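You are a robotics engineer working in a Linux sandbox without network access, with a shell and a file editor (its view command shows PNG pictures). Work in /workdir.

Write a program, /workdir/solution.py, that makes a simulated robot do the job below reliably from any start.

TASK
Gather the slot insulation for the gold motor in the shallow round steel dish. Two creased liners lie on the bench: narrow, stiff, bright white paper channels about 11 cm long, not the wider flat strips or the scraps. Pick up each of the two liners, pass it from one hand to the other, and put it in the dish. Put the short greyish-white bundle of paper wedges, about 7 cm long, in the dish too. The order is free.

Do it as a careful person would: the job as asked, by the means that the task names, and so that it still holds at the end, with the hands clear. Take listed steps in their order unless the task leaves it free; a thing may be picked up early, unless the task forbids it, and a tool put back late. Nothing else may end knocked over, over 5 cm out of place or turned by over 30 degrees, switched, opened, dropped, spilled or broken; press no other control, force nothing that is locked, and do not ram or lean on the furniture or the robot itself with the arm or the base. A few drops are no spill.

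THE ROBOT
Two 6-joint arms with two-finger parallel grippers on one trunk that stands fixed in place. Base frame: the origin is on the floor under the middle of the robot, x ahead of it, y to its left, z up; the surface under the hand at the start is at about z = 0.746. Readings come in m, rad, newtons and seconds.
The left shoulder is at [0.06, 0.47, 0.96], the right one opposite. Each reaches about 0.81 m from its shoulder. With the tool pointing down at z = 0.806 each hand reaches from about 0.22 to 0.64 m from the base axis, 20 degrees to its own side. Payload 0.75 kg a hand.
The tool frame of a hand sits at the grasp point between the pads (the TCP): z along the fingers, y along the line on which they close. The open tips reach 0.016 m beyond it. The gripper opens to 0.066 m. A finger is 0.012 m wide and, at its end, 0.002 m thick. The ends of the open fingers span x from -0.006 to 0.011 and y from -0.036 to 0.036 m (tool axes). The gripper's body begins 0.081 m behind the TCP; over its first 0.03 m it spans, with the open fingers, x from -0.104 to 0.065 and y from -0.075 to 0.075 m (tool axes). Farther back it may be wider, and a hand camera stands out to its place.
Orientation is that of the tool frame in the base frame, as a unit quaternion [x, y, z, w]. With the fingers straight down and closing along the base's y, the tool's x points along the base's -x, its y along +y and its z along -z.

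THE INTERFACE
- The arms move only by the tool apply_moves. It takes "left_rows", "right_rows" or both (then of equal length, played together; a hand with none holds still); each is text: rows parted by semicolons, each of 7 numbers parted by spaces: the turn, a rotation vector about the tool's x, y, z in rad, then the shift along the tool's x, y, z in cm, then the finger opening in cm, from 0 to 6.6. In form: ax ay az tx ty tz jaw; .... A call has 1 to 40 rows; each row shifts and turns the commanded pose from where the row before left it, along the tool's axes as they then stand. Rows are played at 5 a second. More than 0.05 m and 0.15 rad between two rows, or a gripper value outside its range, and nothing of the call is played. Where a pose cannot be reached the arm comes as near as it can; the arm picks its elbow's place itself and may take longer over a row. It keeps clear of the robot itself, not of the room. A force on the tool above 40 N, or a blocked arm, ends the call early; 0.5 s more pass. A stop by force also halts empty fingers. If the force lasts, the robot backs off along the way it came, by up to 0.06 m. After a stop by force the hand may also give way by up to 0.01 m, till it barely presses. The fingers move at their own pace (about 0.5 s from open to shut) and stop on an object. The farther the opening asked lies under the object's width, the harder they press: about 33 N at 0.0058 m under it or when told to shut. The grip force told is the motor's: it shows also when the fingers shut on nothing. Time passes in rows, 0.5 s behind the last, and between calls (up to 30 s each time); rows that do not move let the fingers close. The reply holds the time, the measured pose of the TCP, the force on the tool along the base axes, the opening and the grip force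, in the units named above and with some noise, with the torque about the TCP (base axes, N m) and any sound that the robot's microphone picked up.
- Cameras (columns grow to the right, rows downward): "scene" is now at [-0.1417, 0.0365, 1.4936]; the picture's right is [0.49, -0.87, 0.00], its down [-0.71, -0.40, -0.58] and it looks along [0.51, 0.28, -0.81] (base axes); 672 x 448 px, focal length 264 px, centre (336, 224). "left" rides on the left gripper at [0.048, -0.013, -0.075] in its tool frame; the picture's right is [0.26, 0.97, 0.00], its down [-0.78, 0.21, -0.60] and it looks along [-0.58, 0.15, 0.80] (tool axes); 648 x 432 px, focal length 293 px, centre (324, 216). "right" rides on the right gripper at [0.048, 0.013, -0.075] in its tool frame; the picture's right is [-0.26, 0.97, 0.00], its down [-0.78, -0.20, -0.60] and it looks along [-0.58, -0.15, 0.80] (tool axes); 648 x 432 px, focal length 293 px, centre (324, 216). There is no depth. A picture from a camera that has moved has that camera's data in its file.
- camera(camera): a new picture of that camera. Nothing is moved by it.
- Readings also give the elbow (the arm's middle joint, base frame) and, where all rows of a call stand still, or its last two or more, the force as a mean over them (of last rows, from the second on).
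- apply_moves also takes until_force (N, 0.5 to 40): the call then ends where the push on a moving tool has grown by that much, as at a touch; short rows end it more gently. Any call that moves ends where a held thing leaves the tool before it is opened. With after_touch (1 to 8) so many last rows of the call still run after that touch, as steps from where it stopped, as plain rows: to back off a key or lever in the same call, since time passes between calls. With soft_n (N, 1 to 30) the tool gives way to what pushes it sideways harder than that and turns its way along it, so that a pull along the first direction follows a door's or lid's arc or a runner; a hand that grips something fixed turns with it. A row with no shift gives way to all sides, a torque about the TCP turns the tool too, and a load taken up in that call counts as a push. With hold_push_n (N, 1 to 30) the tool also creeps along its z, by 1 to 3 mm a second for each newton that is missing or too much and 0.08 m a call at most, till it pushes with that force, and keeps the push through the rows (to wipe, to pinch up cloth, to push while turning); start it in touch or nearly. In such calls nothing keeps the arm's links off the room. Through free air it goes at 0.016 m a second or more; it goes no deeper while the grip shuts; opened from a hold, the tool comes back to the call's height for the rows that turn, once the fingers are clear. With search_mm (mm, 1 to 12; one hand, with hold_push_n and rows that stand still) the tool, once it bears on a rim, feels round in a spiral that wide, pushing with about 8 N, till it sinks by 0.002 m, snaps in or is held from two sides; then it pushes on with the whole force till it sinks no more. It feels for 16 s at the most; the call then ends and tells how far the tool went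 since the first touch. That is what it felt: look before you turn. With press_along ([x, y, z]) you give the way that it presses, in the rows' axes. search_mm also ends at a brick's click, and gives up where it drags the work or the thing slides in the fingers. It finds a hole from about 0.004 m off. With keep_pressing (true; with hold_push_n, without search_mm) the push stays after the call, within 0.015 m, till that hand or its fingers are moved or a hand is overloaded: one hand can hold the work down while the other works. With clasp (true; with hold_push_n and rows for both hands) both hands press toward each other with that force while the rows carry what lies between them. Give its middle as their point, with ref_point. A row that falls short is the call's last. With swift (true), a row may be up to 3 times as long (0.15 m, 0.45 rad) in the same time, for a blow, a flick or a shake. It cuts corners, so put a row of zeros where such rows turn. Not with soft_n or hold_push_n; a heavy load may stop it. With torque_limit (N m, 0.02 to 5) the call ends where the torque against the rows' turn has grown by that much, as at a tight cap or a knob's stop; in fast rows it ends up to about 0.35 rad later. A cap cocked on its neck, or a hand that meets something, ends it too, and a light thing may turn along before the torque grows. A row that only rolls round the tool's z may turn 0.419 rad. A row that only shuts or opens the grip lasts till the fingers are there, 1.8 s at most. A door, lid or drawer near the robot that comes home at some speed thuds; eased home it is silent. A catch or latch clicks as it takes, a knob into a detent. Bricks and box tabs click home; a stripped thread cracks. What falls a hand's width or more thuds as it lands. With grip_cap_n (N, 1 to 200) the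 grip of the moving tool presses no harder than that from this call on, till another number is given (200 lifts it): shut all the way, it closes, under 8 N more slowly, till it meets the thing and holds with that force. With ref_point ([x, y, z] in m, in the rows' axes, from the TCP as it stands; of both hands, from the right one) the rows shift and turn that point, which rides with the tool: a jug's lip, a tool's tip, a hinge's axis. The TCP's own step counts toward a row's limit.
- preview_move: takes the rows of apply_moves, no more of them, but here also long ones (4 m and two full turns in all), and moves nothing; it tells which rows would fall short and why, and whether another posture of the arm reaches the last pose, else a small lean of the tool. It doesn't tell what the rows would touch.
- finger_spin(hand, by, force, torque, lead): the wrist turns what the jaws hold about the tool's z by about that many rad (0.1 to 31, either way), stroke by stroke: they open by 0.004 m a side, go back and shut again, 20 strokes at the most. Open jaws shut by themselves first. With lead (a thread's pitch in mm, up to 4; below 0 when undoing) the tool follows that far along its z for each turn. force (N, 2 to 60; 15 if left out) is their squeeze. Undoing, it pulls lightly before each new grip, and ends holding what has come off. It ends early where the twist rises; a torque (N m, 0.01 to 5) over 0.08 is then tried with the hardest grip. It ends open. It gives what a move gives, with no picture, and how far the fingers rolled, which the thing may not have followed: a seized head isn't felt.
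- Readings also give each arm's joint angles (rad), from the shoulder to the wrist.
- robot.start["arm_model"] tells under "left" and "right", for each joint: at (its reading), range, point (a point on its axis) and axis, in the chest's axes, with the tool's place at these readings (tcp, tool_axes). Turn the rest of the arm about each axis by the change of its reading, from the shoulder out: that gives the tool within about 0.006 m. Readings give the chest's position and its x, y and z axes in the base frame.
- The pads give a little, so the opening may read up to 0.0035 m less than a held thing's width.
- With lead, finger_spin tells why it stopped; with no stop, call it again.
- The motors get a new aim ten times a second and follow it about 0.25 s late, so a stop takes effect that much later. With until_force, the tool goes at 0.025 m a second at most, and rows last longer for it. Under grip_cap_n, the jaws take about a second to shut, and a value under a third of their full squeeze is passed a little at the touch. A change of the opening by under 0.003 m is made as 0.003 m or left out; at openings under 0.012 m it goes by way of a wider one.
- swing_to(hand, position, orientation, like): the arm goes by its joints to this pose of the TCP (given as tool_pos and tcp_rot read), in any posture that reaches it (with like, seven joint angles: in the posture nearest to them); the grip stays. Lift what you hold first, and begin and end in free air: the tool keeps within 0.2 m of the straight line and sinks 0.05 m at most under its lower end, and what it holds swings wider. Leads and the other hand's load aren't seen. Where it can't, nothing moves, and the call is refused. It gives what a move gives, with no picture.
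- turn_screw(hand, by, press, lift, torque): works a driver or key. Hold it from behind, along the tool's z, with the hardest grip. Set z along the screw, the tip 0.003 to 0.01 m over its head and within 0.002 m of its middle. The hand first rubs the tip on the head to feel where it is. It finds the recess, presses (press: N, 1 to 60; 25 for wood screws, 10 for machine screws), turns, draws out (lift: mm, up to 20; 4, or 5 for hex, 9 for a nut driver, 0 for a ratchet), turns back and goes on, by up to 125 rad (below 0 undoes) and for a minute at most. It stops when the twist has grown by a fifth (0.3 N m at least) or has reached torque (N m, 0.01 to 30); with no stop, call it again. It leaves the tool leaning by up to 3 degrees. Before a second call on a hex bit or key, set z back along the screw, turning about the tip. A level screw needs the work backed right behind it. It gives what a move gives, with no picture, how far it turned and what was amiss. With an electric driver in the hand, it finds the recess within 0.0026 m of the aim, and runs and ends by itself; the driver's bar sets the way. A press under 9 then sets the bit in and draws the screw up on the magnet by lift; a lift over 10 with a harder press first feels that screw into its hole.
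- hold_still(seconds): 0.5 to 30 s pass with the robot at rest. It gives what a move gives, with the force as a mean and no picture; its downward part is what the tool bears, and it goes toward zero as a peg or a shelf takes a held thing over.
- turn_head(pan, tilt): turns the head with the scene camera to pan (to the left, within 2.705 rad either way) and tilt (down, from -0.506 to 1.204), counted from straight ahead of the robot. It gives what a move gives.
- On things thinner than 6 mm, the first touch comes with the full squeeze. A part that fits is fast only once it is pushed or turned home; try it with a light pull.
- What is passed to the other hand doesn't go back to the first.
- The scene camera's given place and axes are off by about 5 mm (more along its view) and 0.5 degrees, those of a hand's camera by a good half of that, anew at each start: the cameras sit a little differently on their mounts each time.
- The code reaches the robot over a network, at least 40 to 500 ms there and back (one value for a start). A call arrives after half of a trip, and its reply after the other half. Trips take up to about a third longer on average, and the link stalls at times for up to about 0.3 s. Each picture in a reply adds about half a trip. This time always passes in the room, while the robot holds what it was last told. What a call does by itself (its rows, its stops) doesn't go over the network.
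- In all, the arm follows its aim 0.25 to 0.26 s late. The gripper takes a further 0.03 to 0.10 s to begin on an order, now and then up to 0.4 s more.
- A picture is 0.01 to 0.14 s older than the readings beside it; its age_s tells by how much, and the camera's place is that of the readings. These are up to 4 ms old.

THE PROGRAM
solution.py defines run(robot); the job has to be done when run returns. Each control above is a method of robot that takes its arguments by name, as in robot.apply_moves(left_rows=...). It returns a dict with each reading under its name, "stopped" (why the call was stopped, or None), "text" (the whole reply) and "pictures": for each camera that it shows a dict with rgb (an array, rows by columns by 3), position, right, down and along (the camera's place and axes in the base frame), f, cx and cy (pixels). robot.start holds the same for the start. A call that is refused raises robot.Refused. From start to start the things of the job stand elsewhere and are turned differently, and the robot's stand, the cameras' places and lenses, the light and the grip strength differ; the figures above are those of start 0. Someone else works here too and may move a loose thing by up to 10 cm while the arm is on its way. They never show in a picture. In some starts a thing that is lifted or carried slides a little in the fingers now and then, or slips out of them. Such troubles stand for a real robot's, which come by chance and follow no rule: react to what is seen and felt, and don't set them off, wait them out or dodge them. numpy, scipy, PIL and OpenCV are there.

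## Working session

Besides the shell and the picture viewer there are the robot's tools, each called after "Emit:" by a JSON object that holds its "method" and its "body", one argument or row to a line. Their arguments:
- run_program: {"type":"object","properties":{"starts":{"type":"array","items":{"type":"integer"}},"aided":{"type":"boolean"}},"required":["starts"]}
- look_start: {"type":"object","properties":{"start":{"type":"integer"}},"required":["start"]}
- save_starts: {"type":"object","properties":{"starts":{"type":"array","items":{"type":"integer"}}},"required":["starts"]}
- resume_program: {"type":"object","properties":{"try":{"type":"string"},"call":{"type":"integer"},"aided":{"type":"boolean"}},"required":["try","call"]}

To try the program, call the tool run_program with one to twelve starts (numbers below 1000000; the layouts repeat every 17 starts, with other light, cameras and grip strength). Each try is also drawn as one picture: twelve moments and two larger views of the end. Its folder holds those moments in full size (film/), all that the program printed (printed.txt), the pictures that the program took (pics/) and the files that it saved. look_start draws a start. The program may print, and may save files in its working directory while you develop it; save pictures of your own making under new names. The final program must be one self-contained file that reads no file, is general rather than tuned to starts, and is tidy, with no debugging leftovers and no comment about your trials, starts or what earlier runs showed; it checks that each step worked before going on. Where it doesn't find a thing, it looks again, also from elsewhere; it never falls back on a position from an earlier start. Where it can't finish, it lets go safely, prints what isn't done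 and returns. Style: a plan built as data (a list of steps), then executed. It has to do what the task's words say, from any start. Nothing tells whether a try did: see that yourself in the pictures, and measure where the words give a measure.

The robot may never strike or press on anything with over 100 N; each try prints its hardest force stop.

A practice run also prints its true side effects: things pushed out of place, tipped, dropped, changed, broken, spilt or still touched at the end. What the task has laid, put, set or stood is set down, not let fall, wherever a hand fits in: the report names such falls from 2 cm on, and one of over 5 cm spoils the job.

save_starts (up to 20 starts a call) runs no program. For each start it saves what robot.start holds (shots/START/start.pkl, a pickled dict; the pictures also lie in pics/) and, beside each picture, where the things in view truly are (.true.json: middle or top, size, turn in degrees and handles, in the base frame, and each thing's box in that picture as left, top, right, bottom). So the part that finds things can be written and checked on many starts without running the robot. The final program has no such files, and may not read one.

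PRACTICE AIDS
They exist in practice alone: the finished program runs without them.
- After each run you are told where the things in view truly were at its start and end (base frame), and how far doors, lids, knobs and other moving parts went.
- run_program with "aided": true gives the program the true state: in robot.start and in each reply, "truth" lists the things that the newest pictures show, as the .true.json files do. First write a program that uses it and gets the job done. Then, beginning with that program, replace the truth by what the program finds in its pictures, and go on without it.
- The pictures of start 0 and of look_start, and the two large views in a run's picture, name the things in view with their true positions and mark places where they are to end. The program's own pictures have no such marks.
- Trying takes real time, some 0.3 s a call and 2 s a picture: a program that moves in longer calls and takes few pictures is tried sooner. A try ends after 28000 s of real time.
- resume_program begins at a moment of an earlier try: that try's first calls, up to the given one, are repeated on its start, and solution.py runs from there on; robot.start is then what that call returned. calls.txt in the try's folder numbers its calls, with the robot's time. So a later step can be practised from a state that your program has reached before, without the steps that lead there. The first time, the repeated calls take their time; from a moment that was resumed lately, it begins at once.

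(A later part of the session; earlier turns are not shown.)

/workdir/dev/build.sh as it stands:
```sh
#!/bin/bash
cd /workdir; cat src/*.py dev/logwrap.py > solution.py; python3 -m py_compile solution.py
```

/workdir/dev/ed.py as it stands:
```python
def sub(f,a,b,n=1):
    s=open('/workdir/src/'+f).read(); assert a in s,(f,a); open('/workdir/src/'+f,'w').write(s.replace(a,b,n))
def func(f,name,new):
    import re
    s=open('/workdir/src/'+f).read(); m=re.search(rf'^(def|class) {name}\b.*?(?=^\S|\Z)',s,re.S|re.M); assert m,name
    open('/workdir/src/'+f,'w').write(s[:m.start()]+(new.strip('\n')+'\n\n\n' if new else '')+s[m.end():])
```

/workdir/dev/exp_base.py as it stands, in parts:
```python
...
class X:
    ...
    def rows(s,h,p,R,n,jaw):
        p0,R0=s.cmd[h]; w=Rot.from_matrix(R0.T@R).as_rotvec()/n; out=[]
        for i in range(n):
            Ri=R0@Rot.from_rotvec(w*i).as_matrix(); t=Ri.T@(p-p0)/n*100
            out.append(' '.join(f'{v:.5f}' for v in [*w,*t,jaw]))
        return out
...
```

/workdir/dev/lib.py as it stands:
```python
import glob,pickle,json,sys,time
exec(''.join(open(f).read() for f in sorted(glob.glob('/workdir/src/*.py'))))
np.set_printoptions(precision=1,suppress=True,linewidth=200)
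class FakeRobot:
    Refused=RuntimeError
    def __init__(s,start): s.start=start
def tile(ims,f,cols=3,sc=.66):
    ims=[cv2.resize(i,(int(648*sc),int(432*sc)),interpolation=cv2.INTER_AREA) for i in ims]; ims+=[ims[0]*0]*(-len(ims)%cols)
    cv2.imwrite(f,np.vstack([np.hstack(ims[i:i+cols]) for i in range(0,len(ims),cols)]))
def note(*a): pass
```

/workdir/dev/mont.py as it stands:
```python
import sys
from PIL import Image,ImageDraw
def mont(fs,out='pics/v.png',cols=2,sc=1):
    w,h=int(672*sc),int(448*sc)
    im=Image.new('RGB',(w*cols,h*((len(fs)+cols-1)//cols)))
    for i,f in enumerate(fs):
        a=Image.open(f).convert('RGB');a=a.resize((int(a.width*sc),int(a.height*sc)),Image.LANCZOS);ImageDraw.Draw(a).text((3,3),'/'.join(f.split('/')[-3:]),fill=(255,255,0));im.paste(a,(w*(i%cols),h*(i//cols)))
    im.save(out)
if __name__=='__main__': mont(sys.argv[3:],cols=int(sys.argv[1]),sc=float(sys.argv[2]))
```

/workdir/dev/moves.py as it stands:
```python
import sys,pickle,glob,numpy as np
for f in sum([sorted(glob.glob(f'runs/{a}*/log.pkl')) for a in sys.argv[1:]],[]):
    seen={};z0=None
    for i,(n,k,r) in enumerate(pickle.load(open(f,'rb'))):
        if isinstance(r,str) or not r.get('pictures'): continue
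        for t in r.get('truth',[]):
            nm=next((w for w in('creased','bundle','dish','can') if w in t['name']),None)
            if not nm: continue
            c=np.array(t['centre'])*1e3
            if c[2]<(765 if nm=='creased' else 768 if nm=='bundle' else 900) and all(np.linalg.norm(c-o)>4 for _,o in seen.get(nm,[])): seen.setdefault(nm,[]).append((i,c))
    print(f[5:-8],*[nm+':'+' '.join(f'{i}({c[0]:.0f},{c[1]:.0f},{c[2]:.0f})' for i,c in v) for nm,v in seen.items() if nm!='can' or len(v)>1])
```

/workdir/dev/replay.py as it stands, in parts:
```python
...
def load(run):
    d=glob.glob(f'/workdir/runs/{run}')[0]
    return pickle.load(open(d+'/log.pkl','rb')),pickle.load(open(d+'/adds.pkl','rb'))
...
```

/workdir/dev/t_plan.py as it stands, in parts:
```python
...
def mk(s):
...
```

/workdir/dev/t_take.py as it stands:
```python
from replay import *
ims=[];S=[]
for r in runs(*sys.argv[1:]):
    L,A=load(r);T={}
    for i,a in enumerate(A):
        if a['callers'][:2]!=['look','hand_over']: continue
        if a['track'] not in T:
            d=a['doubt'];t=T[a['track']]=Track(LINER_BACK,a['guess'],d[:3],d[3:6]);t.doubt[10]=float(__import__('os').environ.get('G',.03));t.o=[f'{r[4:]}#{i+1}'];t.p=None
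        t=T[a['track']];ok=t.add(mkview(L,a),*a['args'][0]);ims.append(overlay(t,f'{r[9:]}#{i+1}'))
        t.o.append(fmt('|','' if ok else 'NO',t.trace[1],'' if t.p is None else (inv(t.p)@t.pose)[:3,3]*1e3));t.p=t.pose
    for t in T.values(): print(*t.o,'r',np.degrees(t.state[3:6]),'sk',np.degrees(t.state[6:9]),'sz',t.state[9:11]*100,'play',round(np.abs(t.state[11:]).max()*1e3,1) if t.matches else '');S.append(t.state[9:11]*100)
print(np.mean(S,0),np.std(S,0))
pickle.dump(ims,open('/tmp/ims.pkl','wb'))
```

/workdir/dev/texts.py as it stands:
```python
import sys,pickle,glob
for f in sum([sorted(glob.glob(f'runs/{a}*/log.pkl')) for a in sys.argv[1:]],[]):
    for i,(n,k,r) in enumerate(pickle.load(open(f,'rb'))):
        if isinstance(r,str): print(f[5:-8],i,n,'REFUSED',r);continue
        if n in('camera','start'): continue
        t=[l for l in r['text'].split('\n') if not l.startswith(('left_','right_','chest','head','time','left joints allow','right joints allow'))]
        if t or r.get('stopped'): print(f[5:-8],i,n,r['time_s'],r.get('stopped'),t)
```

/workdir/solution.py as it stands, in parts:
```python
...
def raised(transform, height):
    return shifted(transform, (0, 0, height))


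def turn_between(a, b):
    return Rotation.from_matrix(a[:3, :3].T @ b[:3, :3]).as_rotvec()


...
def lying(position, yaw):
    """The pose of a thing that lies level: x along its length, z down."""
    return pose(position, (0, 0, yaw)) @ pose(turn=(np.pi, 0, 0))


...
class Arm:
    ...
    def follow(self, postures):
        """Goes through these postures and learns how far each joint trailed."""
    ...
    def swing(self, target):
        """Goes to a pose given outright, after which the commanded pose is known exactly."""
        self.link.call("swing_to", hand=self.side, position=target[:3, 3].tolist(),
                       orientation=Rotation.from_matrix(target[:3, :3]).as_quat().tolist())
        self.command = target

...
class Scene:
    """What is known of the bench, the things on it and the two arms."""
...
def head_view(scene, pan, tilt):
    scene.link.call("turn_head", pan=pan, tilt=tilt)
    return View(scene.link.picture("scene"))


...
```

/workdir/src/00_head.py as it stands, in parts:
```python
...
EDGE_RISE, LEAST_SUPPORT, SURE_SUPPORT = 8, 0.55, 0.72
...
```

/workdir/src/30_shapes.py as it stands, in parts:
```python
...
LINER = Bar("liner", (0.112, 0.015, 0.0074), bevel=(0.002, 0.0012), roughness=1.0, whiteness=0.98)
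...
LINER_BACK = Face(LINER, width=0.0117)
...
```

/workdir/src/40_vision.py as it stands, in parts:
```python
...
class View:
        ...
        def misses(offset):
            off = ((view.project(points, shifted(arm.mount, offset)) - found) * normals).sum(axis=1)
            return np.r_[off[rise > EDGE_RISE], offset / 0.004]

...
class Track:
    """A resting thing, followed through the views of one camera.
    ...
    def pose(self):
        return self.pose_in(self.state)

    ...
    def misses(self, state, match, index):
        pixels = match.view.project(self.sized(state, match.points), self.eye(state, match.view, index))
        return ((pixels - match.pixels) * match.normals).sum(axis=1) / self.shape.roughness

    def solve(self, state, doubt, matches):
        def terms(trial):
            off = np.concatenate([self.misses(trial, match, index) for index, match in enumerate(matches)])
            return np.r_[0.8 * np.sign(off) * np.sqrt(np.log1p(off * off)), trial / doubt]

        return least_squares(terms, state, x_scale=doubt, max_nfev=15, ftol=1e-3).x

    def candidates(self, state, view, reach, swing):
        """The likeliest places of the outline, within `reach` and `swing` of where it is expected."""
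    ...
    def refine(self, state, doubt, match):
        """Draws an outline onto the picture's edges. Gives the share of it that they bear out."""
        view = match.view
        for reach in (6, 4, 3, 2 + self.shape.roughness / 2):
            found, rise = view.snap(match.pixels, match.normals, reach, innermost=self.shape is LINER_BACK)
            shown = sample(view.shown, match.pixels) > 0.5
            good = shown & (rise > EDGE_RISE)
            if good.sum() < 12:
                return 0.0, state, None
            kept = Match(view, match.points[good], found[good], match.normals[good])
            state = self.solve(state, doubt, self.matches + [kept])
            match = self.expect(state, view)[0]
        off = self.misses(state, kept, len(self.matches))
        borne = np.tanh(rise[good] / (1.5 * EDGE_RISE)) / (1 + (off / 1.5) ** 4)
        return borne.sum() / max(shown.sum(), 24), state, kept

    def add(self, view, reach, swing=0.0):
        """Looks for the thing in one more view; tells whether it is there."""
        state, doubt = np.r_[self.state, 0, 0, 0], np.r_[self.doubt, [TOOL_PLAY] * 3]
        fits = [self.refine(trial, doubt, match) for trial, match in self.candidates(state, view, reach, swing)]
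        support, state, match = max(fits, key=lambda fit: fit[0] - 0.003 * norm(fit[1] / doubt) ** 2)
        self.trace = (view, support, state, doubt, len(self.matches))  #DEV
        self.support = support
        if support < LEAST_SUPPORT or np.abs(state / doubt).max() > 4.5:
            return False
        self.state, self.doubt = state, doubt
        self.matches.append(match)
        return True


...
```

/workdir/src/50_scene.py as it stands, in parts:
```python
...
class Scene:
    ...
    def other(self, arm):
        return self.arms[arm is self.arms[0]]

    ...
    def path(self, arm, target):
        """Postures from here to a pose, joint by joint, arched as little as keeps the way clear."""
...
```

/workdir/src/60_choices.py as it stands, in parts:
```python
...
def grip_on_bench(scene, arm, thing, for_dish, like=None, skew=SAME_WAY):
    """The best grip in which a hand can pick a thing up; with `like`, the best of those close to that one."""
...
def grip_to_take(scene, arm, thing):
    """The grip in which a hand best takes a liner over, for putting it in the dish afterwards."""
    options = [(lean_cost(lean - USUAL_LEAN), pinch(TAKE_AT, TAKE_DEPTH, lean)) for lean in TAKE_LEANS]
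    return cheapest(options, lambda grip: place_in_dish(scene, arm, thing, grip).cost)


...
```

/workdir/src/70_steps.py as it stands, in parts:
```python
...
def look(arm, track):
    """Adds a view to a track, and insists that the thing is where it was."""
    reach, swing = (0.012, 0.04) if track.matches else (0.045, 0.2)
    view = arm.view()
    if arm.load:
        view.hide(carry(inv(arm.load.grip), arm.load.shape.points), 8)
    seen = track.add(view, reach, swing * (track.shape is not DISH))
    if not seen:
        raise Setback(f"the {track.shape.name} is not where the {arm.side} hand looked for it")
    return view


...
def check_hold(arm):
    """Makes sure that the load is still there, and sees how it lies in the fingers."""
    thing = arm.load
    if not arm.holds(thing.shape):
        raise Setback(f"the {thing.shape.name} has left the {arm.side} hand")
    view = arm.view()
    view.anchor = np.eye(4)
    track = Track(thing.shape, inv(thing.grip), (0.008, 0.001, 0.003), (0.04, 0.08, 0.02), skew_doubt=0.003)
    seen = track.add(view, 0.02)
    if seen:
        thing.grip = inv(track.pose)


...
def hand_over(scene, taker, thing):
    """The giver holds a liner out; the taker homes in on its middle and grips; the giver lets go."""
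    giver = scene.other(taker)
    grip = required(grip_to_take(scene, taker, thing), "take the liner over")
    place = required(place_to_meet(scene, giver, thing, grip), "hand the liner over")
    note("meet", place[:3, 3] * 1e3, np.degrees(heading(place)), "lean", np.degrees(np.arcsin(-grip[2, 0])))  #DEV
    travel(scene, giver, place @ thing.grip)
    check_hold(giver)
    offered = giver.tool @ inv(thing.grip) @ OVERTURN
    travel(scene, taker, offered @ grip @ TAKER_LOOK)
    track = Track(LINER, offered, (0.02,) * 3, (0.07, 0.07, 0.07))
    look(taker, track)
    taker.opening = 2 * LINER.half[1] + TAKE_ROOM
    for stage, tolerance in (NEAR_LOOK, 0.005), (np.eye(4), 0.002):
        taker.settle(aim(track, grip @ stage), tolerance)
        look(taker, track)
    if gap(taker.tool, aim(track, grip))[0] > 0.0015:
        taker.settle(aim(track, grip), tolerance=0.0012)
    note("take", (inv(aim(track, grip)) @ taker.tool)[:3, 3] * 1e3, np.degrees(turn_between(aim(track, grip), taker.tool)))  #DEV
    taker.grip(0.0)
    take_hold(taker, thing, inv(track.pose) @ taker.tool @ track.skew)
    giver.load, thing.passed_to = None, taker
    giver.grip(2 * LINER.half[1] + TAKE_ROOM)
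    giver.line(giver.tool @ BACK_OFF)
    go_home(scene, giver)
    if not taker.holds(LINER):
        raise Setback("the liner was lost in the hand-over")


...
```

```bash
cd /workdir && python3 - <<'E'
import sys,re; sys.path.insert(0,'dev')
from ed import *
sub('40_vision.py','''        off = self.misses(state, kept, len(self.matches))
        borne = np.tanh(rise[good] / (1.5 * EDGE_RISE)) / (1 + (off / 1.5) ** 4)
''','''        borne = np.tanh(rise[good] / (1.5 * EDGE_RISE)) * self.agreement(state, kept, len(self.matches))
''')
sub('40_vision.py','''    def solve(self, state, doubt, matches):''','''    def agreement(self, state, match, index):
        return 1 / (1 + (self.misses(state, match, index) / 1.5) ** 4)

    def solve(self, state, doubt, matches):''')
sub('40_vision.py','''        fits = [self.refine(trial, doubt, match) for trial, match in self.candidates(state, view, reach, swing)]
        support, state, match = max(fits, key=lambda fit: fit[0] - 0.003 * norm(fit[1] / doubt) ** 2)
''','''
        def merit(support, trial, _):
            earlier = sum(self.agreement(trial, match, index).mean() for index, match in enumerate(self.matches))
            return support + earlier - 0.003 * norm(trial / doubt) ** 2

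        fits = [self.refine(trial, doubt, match) for trial, match in self.candidates(state, view, reach, swing)]
        support, state, match = max(fits, key=lambda fit: merit(*fit))
''')
sub('70_steps.py','Track(LINER, offered','Track(LINER_BACK, offered')
sub('70_steps.py','(0.045, 0.2)','(0.055, 0.2)')
sub('70_steps.py','''    track = Track(thing.shape, inv(thing.grip), (0.008, 0.001, 0.003), (0.04, 0.08, 0.02), skew_doubt=0.003)
    seen = track.add(view, 0.02)
    if seen:''','''    shape = LINER_BACK if thing.passed_to is arm else thing.shape
    track = Track(shape, inv(thing.grip), (0.008, 0.0003, 0.003), (0.04, 0.08, 0.02), skew_doubt=0.003)
    if track.add(view, 0.012) and track.support > SURE_SUPPORT:''')
E
python3 dev/t_take.py 009 | head -7; dev/build.sh
```

```text
start13#7 |  0.91  |  0.93 [-0.3 -1.3  1.8] |  0.92 [-0.8 -0.1  1.2] r [-3.8 -0.4 -0.3] sk [ 0.7 -1.3  2.8] sz [0.  1.4] play 0.7
start13#20 |  0.94  |  0.85 [ 2.9  1.7 -0.3] |  0.84 [-0.8 -0.2  1.5] r [-2.3  2.1 -1.4] sk [-2.   1.9  2. ] sz [ 0.3 -0.7] play 0.6
start14#7 |  0.75  |  0.89 [-0.  -0.9  0.9] |  0.75 [-0.1  0.7  1.1] r [1.2 0.7 0.5] sk [ 1.3  2.7 -2.5] sz [-0.2  1.4] play 0.7
start14#11 |  0.79  |  0.84 [ 3.1 -0.3  0.4] |  0.81 [-0.7  0.5  1.1] r [-1.3  0.8  0.4] sk [ 0.6  3.5 -2.1] sz [-0.2  0.8] play 0.5
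start14#15 |  0.77  |  0.88 [ 3.1 -0.3  0.4] |  0.82 [-1.1  0.5  1.4] r [-2.   1.   0.5] sk [ 1.1  3.5 -2.2] sz [-0.1  0.6] play 0.4
start14#32 |  0.97  |  0.97 [ 0.2 -0.1 -1.1] |  0.8 [-2.1  0.6  1.7] r [-1.9 -6.   1.1] sk [ 1.7  3.2 -2.9] sz [-0.3  1.4] play 0.5
start2#7 |  0.95  |  0.94 [ 0.4 -2.6  1.5] |  0.81 [-1.9  0.2  1.1] r [-3.1  2.2 -1.3] sk [2.  0.  2.5] sz [0.1 3.4] play 0.5
```

Emit:
{"method": "run_program", "body": {
  "starts": [108,110,112,113,114,118],
  "aided": true
}}

```text
start 108: the program ran to its end; ended at 386 s after 210 calls; force stops 0; side effects: none; picture: runs/010_start108/film.png
truly, at the start (base frame, m): creased slot liner middle [0.35, 0.123, 0.761], turned 68.0 degrees; steel parts dish middle [0.535, 0.083, 0.778], turned -19.0 degrees; creased slot liner middle [0.357, 0.055, 0.761], turned 90.0 degrees; short wedge bundle middle [0.524, -0.173, 0.764], turned 87.0 degrees; open varnish can middle [0.663, -0.288, 0.843], turned 107.0 degrees; paper scrap middle [0.689, -0.097, 0.758], turned 87.0 degrees
truly, at the end (base frame, m): creased slot liner middle [0.528, 0.073, 0.774], turned -120.0 degrees; steel parts dish middle [0.535, 0.083, 0.778], turned -19.0 degrees; creased slot liner middle [0.543, 0.092, 0.774], turned 59.0 degrees; short wedge bundle middle [0.535, 0.083, 0.785], turned -120.0 degrees; flat liner blank middle [0.521, -0.538, 0.758], its own corners [[0.543, -0.484, 0.758], [0.509, -0.481, 0.758], [0.499, -0.593, 0.758], [0.533, -0.596, 0.758]], 100% lying open; flat liner blank middle [0.514, -0.673, 0.758], its own corners [[0.531, -0.617, 0.758], [0.497, -0.617, 0.758], [0.496, -0.729, 0.758], [0.53, -0.729, 0.758]], 100% lying open; wooden tamping stick middle [0.633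, -0.542, 0.764], turned 71.0 degrees; white wire offcut middle [0.631, -0.407, 0.759], turned 87.0 degrees
Both liners and the wedge bundle are in the dish.

start 110: the program ran to its end; ended at 294 s after 169 calls; force stops 0; side effects: none; picture: runs/010_start110/film.png
truly, at the start (base frame, m): creased slot liner middle [0.33, 0.14, 0.76], turned -111.0 degrees; steel parts dish middle [0.558, -0.027, 0.777], turned -106.0 degrees; creased slot liner middle [0.38, 0.046, 0.76], turned 88.0 degrees; short wedge bundle middle [0.501, -0.143, 0.763], turned 86.0 degrees; open varnish can middle [0.638, -0.26, 0.841], turned 106.0 degrees; paper scrap middle [0.667, -0.07, 0.757], turned 86.0 degrees; white wire offcut middle [0.605, -0.378, 0.758], turned 86.0 degrees; red wire offcut middle [0.714, -0.125, 0.758], turned 86.0 degrees; paper offcut middle [0.689, -0.043, 0.757], its own corners [[0.675, -0.036, 0.756], [0.677, -0.052, 0.756], [0.702, -0.05, 0.756], [0.701, -0.034, 0.756]], 100% lying open; flat steel bar middle [0.665, -0.365, 0.762], turned 140.0 degrees; flat liner blank middle [0.492, -0.508, 0.757], its own corners [[0.515, -0.454, 0.756], [0.481, -0.451, 0.756], [0.47, -0.562, 0.756], [0.503, -0.566, 0.757]], 100% lying open
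truly, at the end (base frame, m): creased slot liner middle [0.553, -0.018, 0.773], turned -36.0 degrees; steel parts dish middle [0.558, -0.026, 0.777], turned -107.0 degrees; creased slot liner middle [0.569, -0.032, 0.773], turned 143.0 degrees; short wedge bundle middle [0.544, -0.033, 0.785], turned 118.0 degrees; flat liner blank middle [0.492, -0.508, 0.757], its own corners [[0.515, -0.454, 0.756], [0.481, -0.451, 0.756], [0.47, -0.562, 0.756], [0.503, -0.566, 0.757]], 100% lying open; flat liner blank middle [0.483, -0.643, 0.757], its own corners [[0.501, -0.587, 0.756], [0.467, -0.587, 0.756], [0.465, -0.699, 0.756], [0.499, -0.699, 0.756]], 100% lying open; wooden tamping stick middle [0.604, -0.513, 0.763], turned 71.0 degrees; white wire offcut middle [0.605, -0.378, 0.758], turned 86.0 degrees
Both liners and the wedge bundle are in the dish.

start 112: the program ran to its end; ended at 366 s after 201 calls; force stops 0; side effects: none; picture: runs/010_start112/film.png
truly, at the start (base frame, m): creased slot liner middle [0.534, 0.007, 0.764], turned -133.0 degrees; steel parts dish middle [0.703, -0.206, 0.781], turned 60.0 degrees; creased slot liner middle [0.523, -0.189, 0.764], turned -110.0 degrees; short wedge bundle middle [0.555, -0.386, 0.767], turned 84.0 degrees
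truly, at the end (base frame, m): creased slot liner middle [0.701, -0.194, 0.777], turned -59.0 degrees; steel parts dish middle [0.704, -0.202, 0.781], turned 58.0 degrees; creased slot liner middle [0.71, -0.212, 0.777], turned 121.0 degrees; short wedge bundle middle [0.694, -0.2, 0.788], turned 92.0 degrees; open varnish can middle [0.687, -0.509, 0.845], turned 104.0 degrees
Both liners and the wedge bundle are in the dish.

start 113: the program ran to its end; ended at 535 s after 270 calls; force stops 0; side effects: none; picture: runs/010_start113/film.png
truly, at the start (base frame, m): creased slot liner middle [0.507, 0.173, 0.754], turned 101.0 degrees; steel parts dish middle [0.59, 0.041, 0.771], turned 80.0 degrees; creased slot liner middle [0.349, 0.124, 0.754], turned -138.0 degrees; short wedge bundle middle [0.526, -0.097, 0.757], turned 85.0 degrees
truly, at the end (base frame, m): creased slot liner middle [0.586, 0.028, 0.767], turned -118.0 degrees; steel parts dish middle [0.59, 0.041, 0.771], turned 80.0 degrees; creased slot liner middle [0.598, 0.049, 0.767], turned 61.0 degrees; short wedge bundle middle [0.587, 0.044, 0.779], turned -128.0 degrees; flat liner blank middle [0.51, -0.462, 0.751], its own corners [[0.533, -0.409, 0.75], [0.5, -0.405, 0.75], [0.486, -0.516, 0.75], [0.519, -0.52, 0.751]], 100% lying open; flat liner blank middle [0.497, -0.597, 0.751], its own corners [[0.516, -0.542, 0.75], [0.482, -0.54, 0.75], [0.478, -0.652, 0.75], [0.512, -0.653, 0.75]], 100% lying open; wooden tamping stick middle [0.621, -0.47, 0.757], turned 69.0 degrees
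Both liners and the wedge bundle are in the dish.

start 114: the program ran to its end; ended at 295 s after 171 calls; force stops 0; side effects: none; picture: runs/010_start114/film.png
truly, at the start (base frame, m): creased slot liner middle [0.3, 0.048, 0.748], turned 12.0 degrees; steel parts dish middle [0.51, -0.027, 0.765], turned 91.0 degrees; creased slot liner middle [0.279, -0.102, 0.748], turned 163.0 degrees; short wedge bundle middle [0.486, -0.178, 0.751], turned 91.0 degrees; open varnish can middle [0.633, -0.283, 0.829], turned 111.0 degrees; paper scrap middle [0.647, -0.091, 0.745], turned 91.0 degrees; paper offcut middle [0.666, -0.062, 0.745], its own corners [[0.652, -0.056, 0.744], [0.654, -0.072, 0.744], [0.679, -0.068, 0.744], [0.677, -0.053, 0.744]], 100% lying open
truly, at the end (base frame, m): creased slot liner middle [0.52, -0.032, 0.761], turned 130.0 degrees; steel parts dish middle [0.511, -0.025, 0.765], turned 91.0 degrees; creased slot liner middle [0.506, -0.018, 0.761], turned -49.0 degrees; short wedge bundle middle [0.5, -0.026, 0.773], turned 129.0 degrees; flat liner blank middle [0.508, -0.543, 0.745], its own corners [[0.526, -0.487, 0.744], [0.492, -0.486, 0.744], [0.49, -0.598, 0.744], [0.524, -0.599, 0.745]], 100% lying open; flat liner blank middle [0.51, -0.677, 0.745], its own corners [[0.523, -0.621, 0.744], [0.489, -0.623, 0.744], [0.496, -0.734, 0.744], [0.53, -0.732, 0.744]], 100% lying open; white wire offcut middle [0.61, -0.404, 0.746], turned 91.0 degrees; wooden tamping stick middle [0.62, -0.538, 0.751], turned 75.0 degrees; open varnish can middle [0.633, -0.283, 0.829], turned 111.0 degrees
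Both liners and the wedge bundle are in the dish.

start 118: the program ran to its end; ended at 273 s after 155 calls; force stops 0; side effects: none; picture: runs/010_start118/film.png
truly, at the start (base frame, m): creased slot liner middle [0.439, 0.219, 0.76], turned 49.0 degrees; steel parts dish middle [0.466, 0.038, 0.777], turned 32.0 degrees; creased slot liner middle [0.297, 0.057, 0.76], turned -148.0 degrees; short wedge bundle middle [0.494, -0.118, 0.763], turned 95.0 degrees; open varnish can middle [0.648, -0.211, 0.841], turned 115.0 degrees; paper scrap middle [0.646, -0.019, 0.757], turned 95.0 degrees; paper offcut middle [0.663, 0.011, 0.757], its own corners [[0.649, 0.016, 0.756], [0.652, 0.0, 0.756], [0.677, 0.006, 0.756], [0.674, 0.022, 0.756]], 100% lying open
truly, at the end (base frame, m): creased slot liner middle [0.477, 0.03, 0.773], turned 126.0 degrees; steel parts dish middle [0.468, 0.038, 0.777], turned 30.0 degrees; creased slot liner middle [0.474, 0.034, 0.781], turned 47.0 degrees; short wedge bundle middle [0.465, 0.034, 0.79], turned 137.0 degrees; flat liner blank middle [0.545, -0.48, 0.757], its own corners [[0.559, -0.423, 0.756], [0.525, -0.425, 0.756], [0.531, -0.537, 0.756], [0.565, -0.535, 0.756]], 100% lying open; flat liner blank middle [0.557, -0.615, 0.757], its own corners [[0.566, -0.557, 0.756], [0.533, -0.562, 0.756], [0.549, -0.673, 0.756], [0.582, -0.668, 0.756]], 100% lying open
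Both liners and the wedge bundle are in the dish.
```

Emit:
{"method": "save_starts", "body": {
  "starts": [17,18,19,20,21,22,23,24,25,26,27,28,29,30,31,32,33,44,45,61]
}}

```text
shots/17: start.pkl, pics/000_scene.true.json, pics/000_right.true.json, pics/000_left.true.json
shots/18: start.pkl, pics/000_scene.true.json, pics/000_right.true.json, pics/000_left.true.json
shots/19: start.pkl, pics/000_scene.true.json, pics/000_right.true.json, pics/000_left.true.json
shots/20: start.pkl, pics/000_scene.true.json, pics/000_right.true.json, pics/000_left.true.json
shots/21: start.pkl, pics/000_scene.true.json, pics/000_right.true.json, pics/000_left.true.json
shots/22: start.pkl, pics/000_scene.true.json, pics/000_right.true.json, pics/000_left.true.json
shots/23: start.pkl, pics/000_scene.true.json, pics/000_right.true.json, pics/000_left.true.json
shots/24: start.pkl, pics/000_scene.true.json, pics/000_right.true.json, pics/000_left.true.json
shots/25: start.pkl, pics/000_scene.true.json, pics/000_right.true.json, pics/000_left.true.json
shots/26: start.pkl, pics/000_scene.true.json, pics/000_right.true.json, pics/000_left.true.json
shots/27: start.pkl, pics/000_scene.true.json, pics/000_right.true.json, pics/000_left.true.json
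shots/28: start.pkl, pics/000_scene.true.json, pics/000_right.true.json, pics/000_left.true.json
shots/29: start.pkl, pics/000_scene.true.json, pics/000_right.true.json, pics/000_left.true.json
shots/30: start.pkl, pics/000_scene.true.json, pics/000_right.true.json, pics/000_left.true.json
shots/31: start.pkl, pics/000_scene.true.json, pics/000_right.true.json, pics/000_left.true.json
shots/32: start.pkl, pics/000_scene.true.json, pics/000_right.true.json, pics/000_left.true.json
shots/33: start.pkl, pics/000_scene.true.json, pics/000_right.true.json, pics/000_left.true.json
shots/44: start.pkl, pics/000_scene.true.json, pics/000_right.true.json, pics/000_left.true.json
shots/45: start.pkl, pics/000_scene.true.json, pics/000_right.true.json, pics/000_left.true.json
shots/61: start.pkl, pics/000_scene.true.json, pics/000_right.true.json, pics/000_left.true.json
```

```bash
cd /workdir && cat > dev/layouts.py <<'E'
import json,glob,numpy as np
R=[]
for d in glob.glob('shots/*'):
    s=int(d.split('/')[1]);T={}
    for f in glob.glob(d+'/pics/*.true.json'):
        for t in json.load(open(f))['things']:
            nm=next((w for w in('creased','bundle','dish','can') if w in t['name']),None)
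            if nm: T.setdefault(nm,set()).add(tuple(int(round(x*1e3)) for x in t['centre'][:2]))
    R.append((s%17,s,*[sorted(T.get(k,[])) for k in('dish','creased','bundle','can')]))
for r in sorted(R): print(*r)
E
python3 dev/layouts.py | tr -d '[],'; python3 dev/moves.py 010; python3 dev/texts.py 010 | cut -c1-250
```

```text
0 0 (490 94) (257 -18) (324 257) (392 -117) (542 -217)
0 17 (579 817) (346 815) (493 574) (659 599) 
1 1 (531 -24) (292 -48) (387 96) (415 -241) (547 -364)
1 18 (531 -24) (292 -48) (387 96) (415 -241) (547 -364)
2 2 (577 87) (376 -127) (396 180) (477 -143) (621 -250)
2 19 (577 87) (376 -127) (396 180) (477 -143) (621 -250)
3 3 (520 125) (352 55) (357 262) (420 -115) (563 -225)
3 20 (520 125) (352 55) (357 262) (420 -115) (563 -225)
4 4 (473 1) (238 -48) (241 123) (432 -173) (580 -276)
4 21 (473 1) (238 -48) (241 123) (432 -173) (580 -276)
5 5 (578 -18) (352 -142) (407 19) (563 -220) 
5 22 (578 -18) (352 -142) (407 19) (563 -220) 
6 6 (535 83) (350 123) (357 55) (524 -173) (663 -288)
6 23 (634 -614) (488 -507) (531 -455) (444 -786) 
7 7 (505 -304) (250 -297) (320 -91) (262 -417) (296 -594)
7 24 (572 142) (291 162) (386 -33) (480 -110) (630 -210)
8 8 (558 -27) (330 140) (380 46) (501 -143) (638 -260)
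8 25 (558 -27) (330 140) (380 46) (501 -143) (638 -260)
9 9 (430 14) (260 -29) (423 225) (422 -137) (564 -247)
9 26 (430 14) (260 -29) (423 225) (422 -137) (564 -247)
10 10 (571 -40) (391 -24) (402 172) (423 -220) (555 -343)
10 27 (571 -40) (391 -24) (402 172) (423 -220) (555 -343)
10 44 (571 -40) (391 -24) (402 172) (423 -220) (555 -343)
10 61 (571 -40) (391 -24) (402 172) (423 -220) (555 -343)
11 11 (581 -58) (340 25) (498 74) (517 -197) (652 -317)
11 28 (482 -49) (240 34) (398 83) (417 -188) (552 -308)
11 45 (590 41) (349 124) (507 173) (526 -97) (661 -217)
12 12 (510 -28) (279 -102) (300 48) (486 -178) (633 -283)
12 29 (510 -28) (279 -102) (300 48) (486 -178) (633 -283)
13 13 (482 43) (335 20) (407 206) (450 -131) (605 -223)
13 30 (482 43) (335 20) (407 206) (450 -131) (605 -223)
14 14 (543 40) (256 35) (353 166) (473 -116) (614 -228)
14 31 (591 -12) (305 -17) (401 115) (521 -168) (663 -280)
15 15 (499 3) (355 -57) (390 185) (470 -162) (623 -257)
15 32 (499 3) (355 -57) (391 185) (470 -162) (623 -257)
16 16 (466 38) (297 57) (439 219) (494 -119) (648 -212)
16 33 (466 38) (297 57) (439 219) (494 -119) (648 -212)
010_start108 creased:0(350,123,761) 0(357,55,761) 88(341,82,761) dish:0(535,83,778) bundle:0(524,-173,764) 173(367,16,764)
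010_start110 creased:0(330,140,760) 0(380,46,760) dish:0(558,-27,777) bundle:0(501,-143,763)
010_start112 creased:0(534,7,764) 0(523,-189,764) 99(495,-52,764) dish:0(703,-206,781) 60(704,-202,781) bundle:0(555,-386,767)
010_start113 creased:0(507,173,754) 0(349,124,754) 43(389,37,754) 132(391,43,754) dish:0(590,41,771) bundle:0(526,-97,757) 232(393,50,757)
010_start114 creased:0(300,48,748) 0(279,-102,748) 60(518,-35,761) 116(507,-17,761) dish:0(510,-27,765) bundle:0(486,-178,751)
010_start118 creased:0(439,219,760) 0(297,57,760) dish:0(466,38,777) bundle:0(494,-118,763)
```

Emit:
{"method": "save_starts", "body": {
  "starts": [34,35,36,37,38,39,40,41,42,43,46,47,48,49,50,51,52,53,54,55]
}}

```text
shots/34: start.pkl, pics/000_scene.true.json, pics/000_right.true.json, pics/000_left.true.json
shots/35: start.pkl, pics/000_scene.true.json, pics/000_right.true.json, pics/000_left.true.json
shots/36: start.pkl, pics/000_scene.true.json, pics/000_right.true.json, pics/000_left.true.json
shots/37: start.pkl, pics/000_scene.true.json, pics/000_right.true.json, pics/000_left.true.json
shots/38: start.pkl, pics/000_scene.true.json, pics/000_right.true.json, pics/000_left.true.json
shots/39: start.pkl, pics/000_scene.true.json, pics/000_right.true.json, pics/000_left.true.json
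shots/40: start.pkl, pics/000_scene.true.json, pics/000_right.true.json, pics/000_left.true.json
shots/41: start.pkl, pics/000_scene.true.json, pics/000_right.true.json, pics/000_left.true.json
shots/42: start.pkl, pics/000_scene.true.json, pics/000_right.true.json, pics/000_left.true.json
shots/43: start.pkl, pics/000_scene.true.json, pics/000_right.true.json, pics/000_left.true.json
shots/46: start.pkl, pics/000_scene.true.json, pics/000_right.true.json, pics/000_left.true.json
shots/47: start.pkl, pics/000_scene.true.json, pics/000_right.true.json, pics/000_left.true.json
shots/48: start.pkl, pics/000_scene.true.json, pics/000_right.true.json, pics/000_left.true.json
shots/49: start.pkl, pics/000_scene.true.json, pics/000_right.true.json, pics/000_left.true.json
shots/50: start.pkl, pics/000_scene.true.json, pics/000_right.true.json, pics/000_left.true.json
shots/51: start.pkl, pics/000_scene.true.json, pics/000_right.true.json, pics/000_left.true.json
shots/52: start.pkl, pics/000_scene.true.json, pics/000_right.true.json, pics/000_left.true.json
shots/53: start.pkl, pics/000_scene.true.json, pics/000_right.true.json, pics/000_left.true.json
shots/54: start.pkl, pics/000_scene.true.json, pics/000_right.true.json, pics/000_left.true.json
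shots/55: start.pkl, pics/000_scene.true.json, pics/000_right.true.json, pics/000_left.true.json
```

Emit:
{"method": "save_starts", "body": {
  "starts": [56,57,58,59,60,62,63,64,65,66,67,68,74,75,78,79,82,85,91,92]
}}

```text
shots/56: start.pkl, pics/000_scene.true.json, pics/000_right.true.json, pics/000_left.true.json
shots/57: start.pkl, pics/000_scene.true.json, pics/000_right.true.json, pics/000_left.true.json
shots/58: start.pkl, pics/000_scene.true.json, pics/000_right.true.json, pics/000_left.true.json
shots/59: start.pkl, pics/000_scene.true.json, pics/000_right.true.json, pics/000_left.true.json
shots/60: start.pkl, pics/000_scene.true.json, pics/000_right.true.json, pics/000_left.true.json
shots/62: start.pkl, pics/000_scene.true.json, pics/000_right.true.json, pics/000_left.true.json
shots/63: start.pkl, pics/000_scene.true.json, pics/000_right.true.json, pics/000_left.true.json
shots/64: start.pkl, pics/000_scene.true.json, pics/000_right.true.json, pics/000_left.true.json
shots/65: start.pkl, pics/000_scene.true.json, pics/000_right.true.json, pics/000_left.true.json
shots/66: start.pkl, pics/000_scene.true.json, pics/000_right.true.json, pics/000_left.true.json
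shots/67: start.pkl, pics/000_scene.true.json, pics/000_right.true.json, pics/000_left.true.json
shots/68: start.pkl, pics/000_scene.true.json, pics/000_right.true.json, pics/000_left.true.json
shots/74: start.pkl, pics/000_scene.true.json, pics/000_right.true.json, pics/000_left.true.json
shots/75: start.pkl, pics/000_scene.true.json, pics/000_right.true.json, pics/000_left.true.json
shots/78: start.pkl, pics/000_scene.true.json, pics/000_right.true.json, pics/000_left.true.json
shots/79: start.pkl, pics/000_scene.true.json, pics/000_right.true.json, pics/000_left.true.json
shots/82: start.pkl, pics/000_scene.true.json, pics/000_right.true.json, pics/000_left.true.json
shots/85: start.pkl, pics/000_scene.true.json, pics/000_right.true.json, pics/000_left.true.json
shots/91: start.pkl, pics/000_scene.true.json, pics/000_right.true.json, pics/000_left.true.json
shots/92: start.pkl, pics/000_scene.true.json, pics/000_right.true.json, pics/000_left.true.json
```

```bash
cd /workdir && python3 dev/mont.py 2 1 shots/17/pics/000_scene.png shots/23/pics/000_scene.png
```

```text
(no output)
```

View /workdir/pics/v.png

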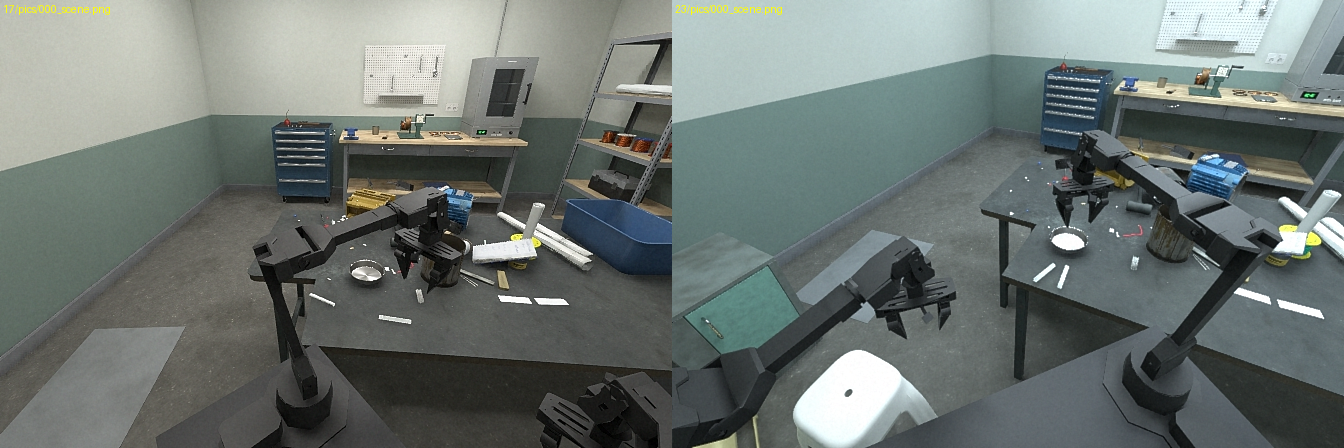

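```bash
cd /workdir && cat > dev/layouts.py <<'E'
import json,glob,pickle,numpy as np
R={}
for d in sorted(glob.glob('shots/*'),key=lambda d:int(d[6:])):
    s=int(d.split('/')[1]);T={}
    for f in glob.glob(d+'/pics/*.true.json'):
        for t in json.load(open(f))['things']:
            nm=next((w for w in('creased','bundle','dish','can') if w in t['name']),None)
            if nm: T.setdefault(nm,set()).add(tuple(int(round(x*1e3)) for x in t['centre'][:2]))
    c=np.array(min(T['dish']));k=next((k for k in R if k[0]==s%17 and abs(c-k[1]).max()<4),(s%17,tuple(c)))
    R.setdefault(k,[[sorted(T.get(k,[])) for k in('dish','creased','bundle')],pickle.load(open(d+'/start.pkl','rb'))['head pan, tilt'],[]])[2].append(s)
for k,v in sorted(R.items()): print(k[0],*v[0],'head',*np.round(v[1],2),':',*v[2])
E
python3 dev/layouts.py | tr -d '[],'
```

```text
0 (490 94) (257 -18) (324 257) (392 -117) head 0.51 0.95 : 0 51 68 85
0 (579 817) (346 815) (493 574) (659 599) head 0.92 0.47 : 17
0 (597 -51) (364 -163) (431 112) (500 -262) head -0.08 0.84 : 34
1 (531 -24) (292 -48) (387 96) (415 -241) head -0.35 0.87 : 1 18 35
1 (648 113) (409 89) (504 233) (532 -104) head 0.39 0.88 : 52
2 (577 87) (376 -127) (396 180) (477 -143) head 0.19 1.02 : 2 19 36 53
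3 (520 125) (352 55) (357 262) (420 -115) head 0.43 0.88 : 3 20 37 54
4 (473 1) (238 -48) (241 123) (432 -173) head 0.26 1.0 : 4 21
4 (574 -46) (339 -96) (342 75) (533 -220) head -0.08 0.87 : 55
4 (661 -644) (460 -513) (583 -394) (509 -738) head -0.76 0.72 : 38
5 (573 19) (325 91) (477 166) (419 -113) head 0.05 1.07 : 39
5 (578 -18) (352 -142) (407 19) (563 -220) head 0.25 0.78 : 5 22 56
6 (435 88) (250 128) (257 61) (424 -168) head -0.11 1.01 : 40 74
6 (530 -17) (345 23) (351 -44) (518 -273) head -0.43 0.85 : 57
6 (535 83) (350 123) (357 55) (524 -173) head -0.04 0.79 : 6 91
6 (634 -614) (488 -507) (531 -455) (444 -786) head -0.39 0.61 : 23
7 (505 -304) (250 -297) (320 -91) (262 -417) head -0.58 1.09 : 7
7 (572 142) (291 162) (386 -33) (480 -110) head -0.08 0.92 : 24 41 58 75 92
8 (458 -20) (230 146) (280 53) (401 -136) head -0.04 1.0 : 42 59
8 (558 -27) (330 140) (380 46) (501 -143) head -0.02 0.77 : 8 25
9 (430 14) (260 -29) (423 225) (422 -137) head -0.11 1.07 : 9 26
9 (479 -38) (309 -80) (472 174) (471 -188) head -0.04 1.08 : 43 60
10 (571 -40) (391 -24) (402 172) (423 -220) head 0.31 0.87 : 10 27 44 61 78
11 (482 -49) (240 34) (398 83) (417 -188) head -0.11 0.89 : 28 62 79
11 (581 -58) (340 25) (498 74) (517 -197) head 0.33 0.96 : 11
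11 (590 41) (349 124) (507 173) (526 -97) head 0.12 0.97 : 45
12 (510 -28) (279 -102) (300 48) (486 -178) head -0.38 1.02 : 12 29 46 63
13 (482 43) (335 20) (407 206) (450 -131) head 0.35 1.01 : 13 30 47 64
14 (543 40) (256 35) (353 166) (473 -116) head -0.17 0.87 : 14
14 (591 -12) (305 -17) (401 115) (521 -168) head 0.0 0.91 : 31 48 82
14 (612 -716) (406 -517) (567 -492) (453 -777) head -0.4 0.73 : 65
15 (499 3) (355 -57) (390 185) (470 -162) head -0.25 0.76 : 15 32 66
15 (568 761) (362 814) (509 617) (664 625) head 1.09 0.87 : 49
16 (466 38) (297 57) (439 219) (494 -119) head 0.31 0.88 : 16 33 50 67
```

```bash
cd /workdir && cat dev/t_plan.py; cat > /tmp/z.py <<'E'
import sys; sys.path.insert(0,'/workdir/dev')
from t_plan import *
for s in [0,17,34,1,52,2,3,4,55,38,39,5,40,57,6,23,7,24,42,8,9,43,10,28,11,45,12,13,14,31,65,15,49,16]:
    sc=mk(s);o=[s,'dish',[round(norm((sc.dish[:3,3]-a.chain.shoulder)[:2])*1e3) for a in sc.arms]]
    for th in sc.things[:2]:
        for t in sc.things[:2]: t.found=t is th
        c=[grip_on_bench(sc,a,th,False).cost+grip_to_take(sc,sc.other(a),th).cost for a in sc.arms]
        if min(c)>5.5:
            o+=['| cost',np.round(c,1)]
            for a in sc.arms:
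                d=(th.pose[:3,3]-a.chain.shoulder)[:2];o+=[a.side[0],round(norm(d)*1e3),'ang',round(np.degrees(np.arccos(abs(d@th.pose[:2,0])/norm(d))))]
    if len(o)>3: print(*o)
a=sc.arms[0].chain;print(a.upper,a.fore,a.flange[0,3],a.shoulder,np.degrees(a.low),np.degrees(a.high))
E
python3 /tmp/z.py
```

```text
from lib import *
def mk(s):
    st=pickle.load(open(f'shots/{s}/start.pkl','rb'));sc=Scene(FakeRobot(st));T={}
    for c in('scene','left','right'):
        for t in json.load(open(f'shots/{s}/pics/000_{c}.true.json'))['things']: T[(t['name'],tuple(t['centre']))]=t
    T=list(T.values());it=iter(sc.things[:2]);b=None
    for t in T:
        n=t['name'];c=np.array(t['centre'])
        if 'creased' in n: th=next(it);th.pose=lying(c,np.radians(t[K]+90));th.found=True;sc.bench=c[2]-.004
        if 'bundle' in n: th=sc.things[2];th.pose=lying(c,np.radians(t[K]+90));th.found=True;b=c
        if 'dish' in n: sc.dish=lying(c-[0,0,.018],0)
        if 'varnish' in n: sc.can=c
    if sc.can is None: sc.can=b+[.15,-.1,0]
    sc.bench_points=[carry(t.pose,t.shape.points) for t in sc.things if t.found]+[sc.dish[:3,3]]
    for a in sc.arms:
        sc.link.readings[a.side+'_tool_pos']=a.home[:3,3];sc.link.readings[a.side+'_tcp_rot']=Rotation.from_matrix(a.home[:3,:3]).as_quat()
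    return sc
K=[k for k in json.load(open(f'shots/0/pics/000_scene.true.json'))['things'][0] if 'yaw' in k or 'turn' in k][0]
def lean(g): return None if g is None else round(np.degrees(np.arcsin(-g[2,0])))
if __name__=='__main__':
  for s in range(17):
    sc=mk(s);t0=time.time();o=[f'{s:2}']
    for th in sc.things:
        if not th.found: o.append('missing');continue
        o.append('|')
        if th.shape is BUNDLE:
            keep=[t.pose for t in sc.things[:2]]
            for t,y in zip(sc.things[:2],(-.012,.012)): t.in_dish=True;t.pose=pose((0,y,-.004))
        for a in sc.arms:
            c=grip_on_bench(sc,a,th,th.shape is BUNDLE);o.append(f'{a.side[0]} {c.cost:4.1f} {str(lean(c.pose)):4}')
    for t,p in zip(sc.things[:2],keep): t.in_dish=False;t.pose=p
    o.append('| take')
    for a in sc.arms:
        c=grip_to_take(sc,a,sc.things[0]);o.append(f'{a.side[0]} {c.cost:4.1f} {lean(c.pose)} d={norm((sc.dish[:3,3]-a.chain.shoulder)[:2]):.2f}')
    print(*o,round(time.time()-t0,1))
0 dish [571, 710] | cost [6.8 inf] l 339 ang 76 r 774 ang 5
17 dish [624, 1388] | cost [inf inf] l 448 ang 60 r 1317 ang 33 | cost [inf inf] l 445 ang 64 r 1130 ang 63
34 dish [748, 681] | cost [6.6 inf] l 702 ang 31 r 432 ang 40
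52 dish [688, 828] | cost [inf inf] l 503 ang 82 r 831 ang 12
2 dish [643, 760] | cost [inf 7.2] l 444 ang 79 r 732 ang 25
3 dish [575, 752] | cost [inf inf] l 363 ang 22 r 790 ang 55
38 dish [1266, 626] | cost [inf inf] l 1010 ang 81 r 529 ang 32 | cost [inf inf] l 1061 ang 10 r 402 ang 52
39 dish [683, 709] | cost [inf inf] l 516 ang 17 r 760 ang 76
6 dish [613, 729] | cost [inf inf] l 452 ang 28 r 660 ang 86
23 dish [1226, 592] | cost [inf inf] l 1038 ang 4 r 471 ang 69 | cost [inf inf] l 1066 ang 21 r 430 ang 40
7 dish [893, 475] | cost [inf inf] l 790 ang 74 r 257 ang 12
24 dish [608, 798] | cost [ inf 10.7] l 385 ang 89 r 673 ang 32
45 dish [682, 736] | cost [inf inf] l 536 ang 45 r 783 ang 44 | cost [inf 9.5] l 451 ang 2 r 661 ang 68
31 dish [717, 701] | cost [5.6 inf] l 492 ang 89 r 677 ang 17 | cost [6.2 inf] l 545 ang 29 r 515 ang 84
65 dish [1308, 604] | cost [inf inf] l 1088 ang 60 r 508 ang 1 | cost [inf inf] l 1046 ang 8 r 349 ang 71
49 dish [585, 1332] | cost [inf inf] l 458 ang 34 r 1319 ang 62 | cost [inf inf] l 472 ang 43 r 1176 ang 87
0.30589066674222004 0.30003846420084207 0.19971634885506995 [0.1 0.5 1. ] [-175.  -182.8   14.3 -175.  -105.  -175. ] [175.   -8.8 166.8 175.  126.  175. ]
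```

```bash
cd /workdir && cat > dev/exp6.py <<'E'
def run(robot):
    import re
    sc=Scene(robot)
    for a in sc.arms: a.swing(a.home)
    for pan,tilt in((0,1.0),(-.7,.85),(.7,.85)): head_view(sc,pan,tilt)
    a=sc.arms[0]
    for yaw,lean in ((0,0),(90,0),(180,0),(0,-20)):
        o=[]
        for x in (.05,.12,.17,.18,.19,.20,.21):
            T=lying((x,.1,.92),np.radians(yaw))@pose(turn=(0,np.radians(lean),0))
            if x==.05: a.follow(sc.path(a,raised(T,.08)))
            last=a.command;rows=[]
            for i in range(38):
                end=raised(T,-.0025*i);rows.append(' '.join(f'{n:.5f}' for n in [*turn_between(last,end),*(inv(last)@end)[:3,3]*100,2.9]));last=end
            t=robot.preview_move(left_rows='; '.join(rows))['text']
            m=re.search(r'rows? (\d+)',t)
            if m and 'short' in t: o.append(f"x{x} z{.92-.0025*(int(m[1])-1):.4f} {'body' in t} {re.search(r'short by ([0-9.]+)',t)[1]}")
            else: o.append(f'x{x} free')
        print(yaw,lean,*o,sep=' | ')
E
cat src/*.py dev/exp6.py dev/logwrap.py > solution.py
```

```text
(no output)
```

Emit:
{"method": "run_program", "body": {
  "starts": [17,23],
  "aided": true
}}

```text
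start 17: the program ran to its end; ended at 50 s after 41 calls; force stops 0; side effects: none; picture: runs/014_start17/film.png
truly, at the start (base frame, m): creased slot liner middle [0.346, 0.815, 0.763], turned -160.0 degrees; steel parts dish middle [0.579, 0.817, 0.78], turned 143.0 degrees; creased slot liner middle [0.493, 0.574, 0.763], turned 40.0 degrees; short wedge bundle middle [0.659, 0.599, 0.766], turned 138.0 degrees
truly, at the end (base frame, m): creased slot liner middle [0.346, 0.815, 0.763], turned -160.0 degrees; steel parts dish middle [0.579, 0.817, 0.78], turned 143.0 degrees; creased slot liner middle [0.493, 0.574, 0.763], turned 40.0 degrees; short wedge bundle middle [0.659, 0.599, 0.766], turned 138.0 degrees
0 | 0 | x0.05 z0.8475 True 0.005 | x0.12 z0.8500 True 0.003 | x0.17 z0.8475 True 0.005 | x0.18 z0.8475 True 0.004 | x0.19 free | x0.2 free | x0.21 free
90 | 0 | x0.05 z0.8475 True 0.005 | x0.12 z0.8475 True 0.005 | x0.17 z0.8475 True 0.005 | x0.18 z0.8475 True 0.006 | x0.19 z0.8475 True 0.006 | x0.2 z0.8475 True 0.006 | x0.21 z0.8475 True 0.006
180 | 0 | x0.05 z0.8475 True 0.005 | x0.12 z0.8475 True 0.005 | x0.17 z0.8475 True 0.006 | x0.18 z0.8475 True 0.005 | x0.19 z0.8275 True 0.003 | x0.2 free | x0.21 free
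0 | -20 | x0.05 z0.8500 True 0.004 | x0.12 z0.8500 True 0.004 | x0.17 z0.8500 True 0.004 | x0.18 z0.8475 True 0.003 | x0.19 free | x0.2 free | x0.21 free

start 23: the program ran to its end; ended at 41 s after 41 calls; force stops 0; side effects: none; picture: runs/014_start23/film.png
truly, at the start (base frame, m): creased slot liner middle [0.531, -0.455, 0.763], turned 23.0 degrees; steel parts dish middle [0.634, -0.614, 0.78], turned -64.0 degrees; creased slot liner middle [0.488, -0.507, 0.763], turned 45.0 degrees; short wedge bundle middle [0.444, -0.786, 0.766], turned 42.0 degrees
truly, at the end (base frame, m): creased slot liner middle [0.531, -0.455, 0.763], turned 23.0 degrees; steel parts dish middle [0.634, -0.614, 0.78], turned -64.0 degrees; creased slot liner middle [0.488, -0.507, 0.763], turned 45.0 degrees; short wedge bundle middle [0.444, -0.786, 0.766], turned 42.0 degrees
0 | 0 | x0.05 z0.8475 True 0.005 | x0.12 z0.8475 True 0.005 | x0.17 z0.8475 True 0.005 | x0.18 z0.8475 True 0.004 | x0.19 free | x0.2 free | x0.21 free
90 | 0 | x0.05 z0.8475 True 0.005 | x0.12 z0.8475 True 0.005 | x0.17 z0.8475 True 0.005 | x0.18 z0.8475 True 0.005 | x0.19 z0.8475 True 0.005 | x0.2 z0.8475 True 0.005 | x0.21 z0.8475 True 0.005
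180 | 0 | x0.05 z0.8475 True 0.005 | x0.12 z0.8475 True 0.005 | x0.17 z0.8475 True 0.005 | x0.18 z0.8475 True 0.005 | x0.19 z0.8275 True 0.003 | x0.2 free | x0.21 free
0 | -20 | x0.05 z0.8500 True 0.003 | x0.12 z0.8500 True 0.004 | x0.17 z0.8500 True 0.004 | x0.18 z0.8450 True 0.005 | x0.19 free | x0.2 free | x0.21 free
```

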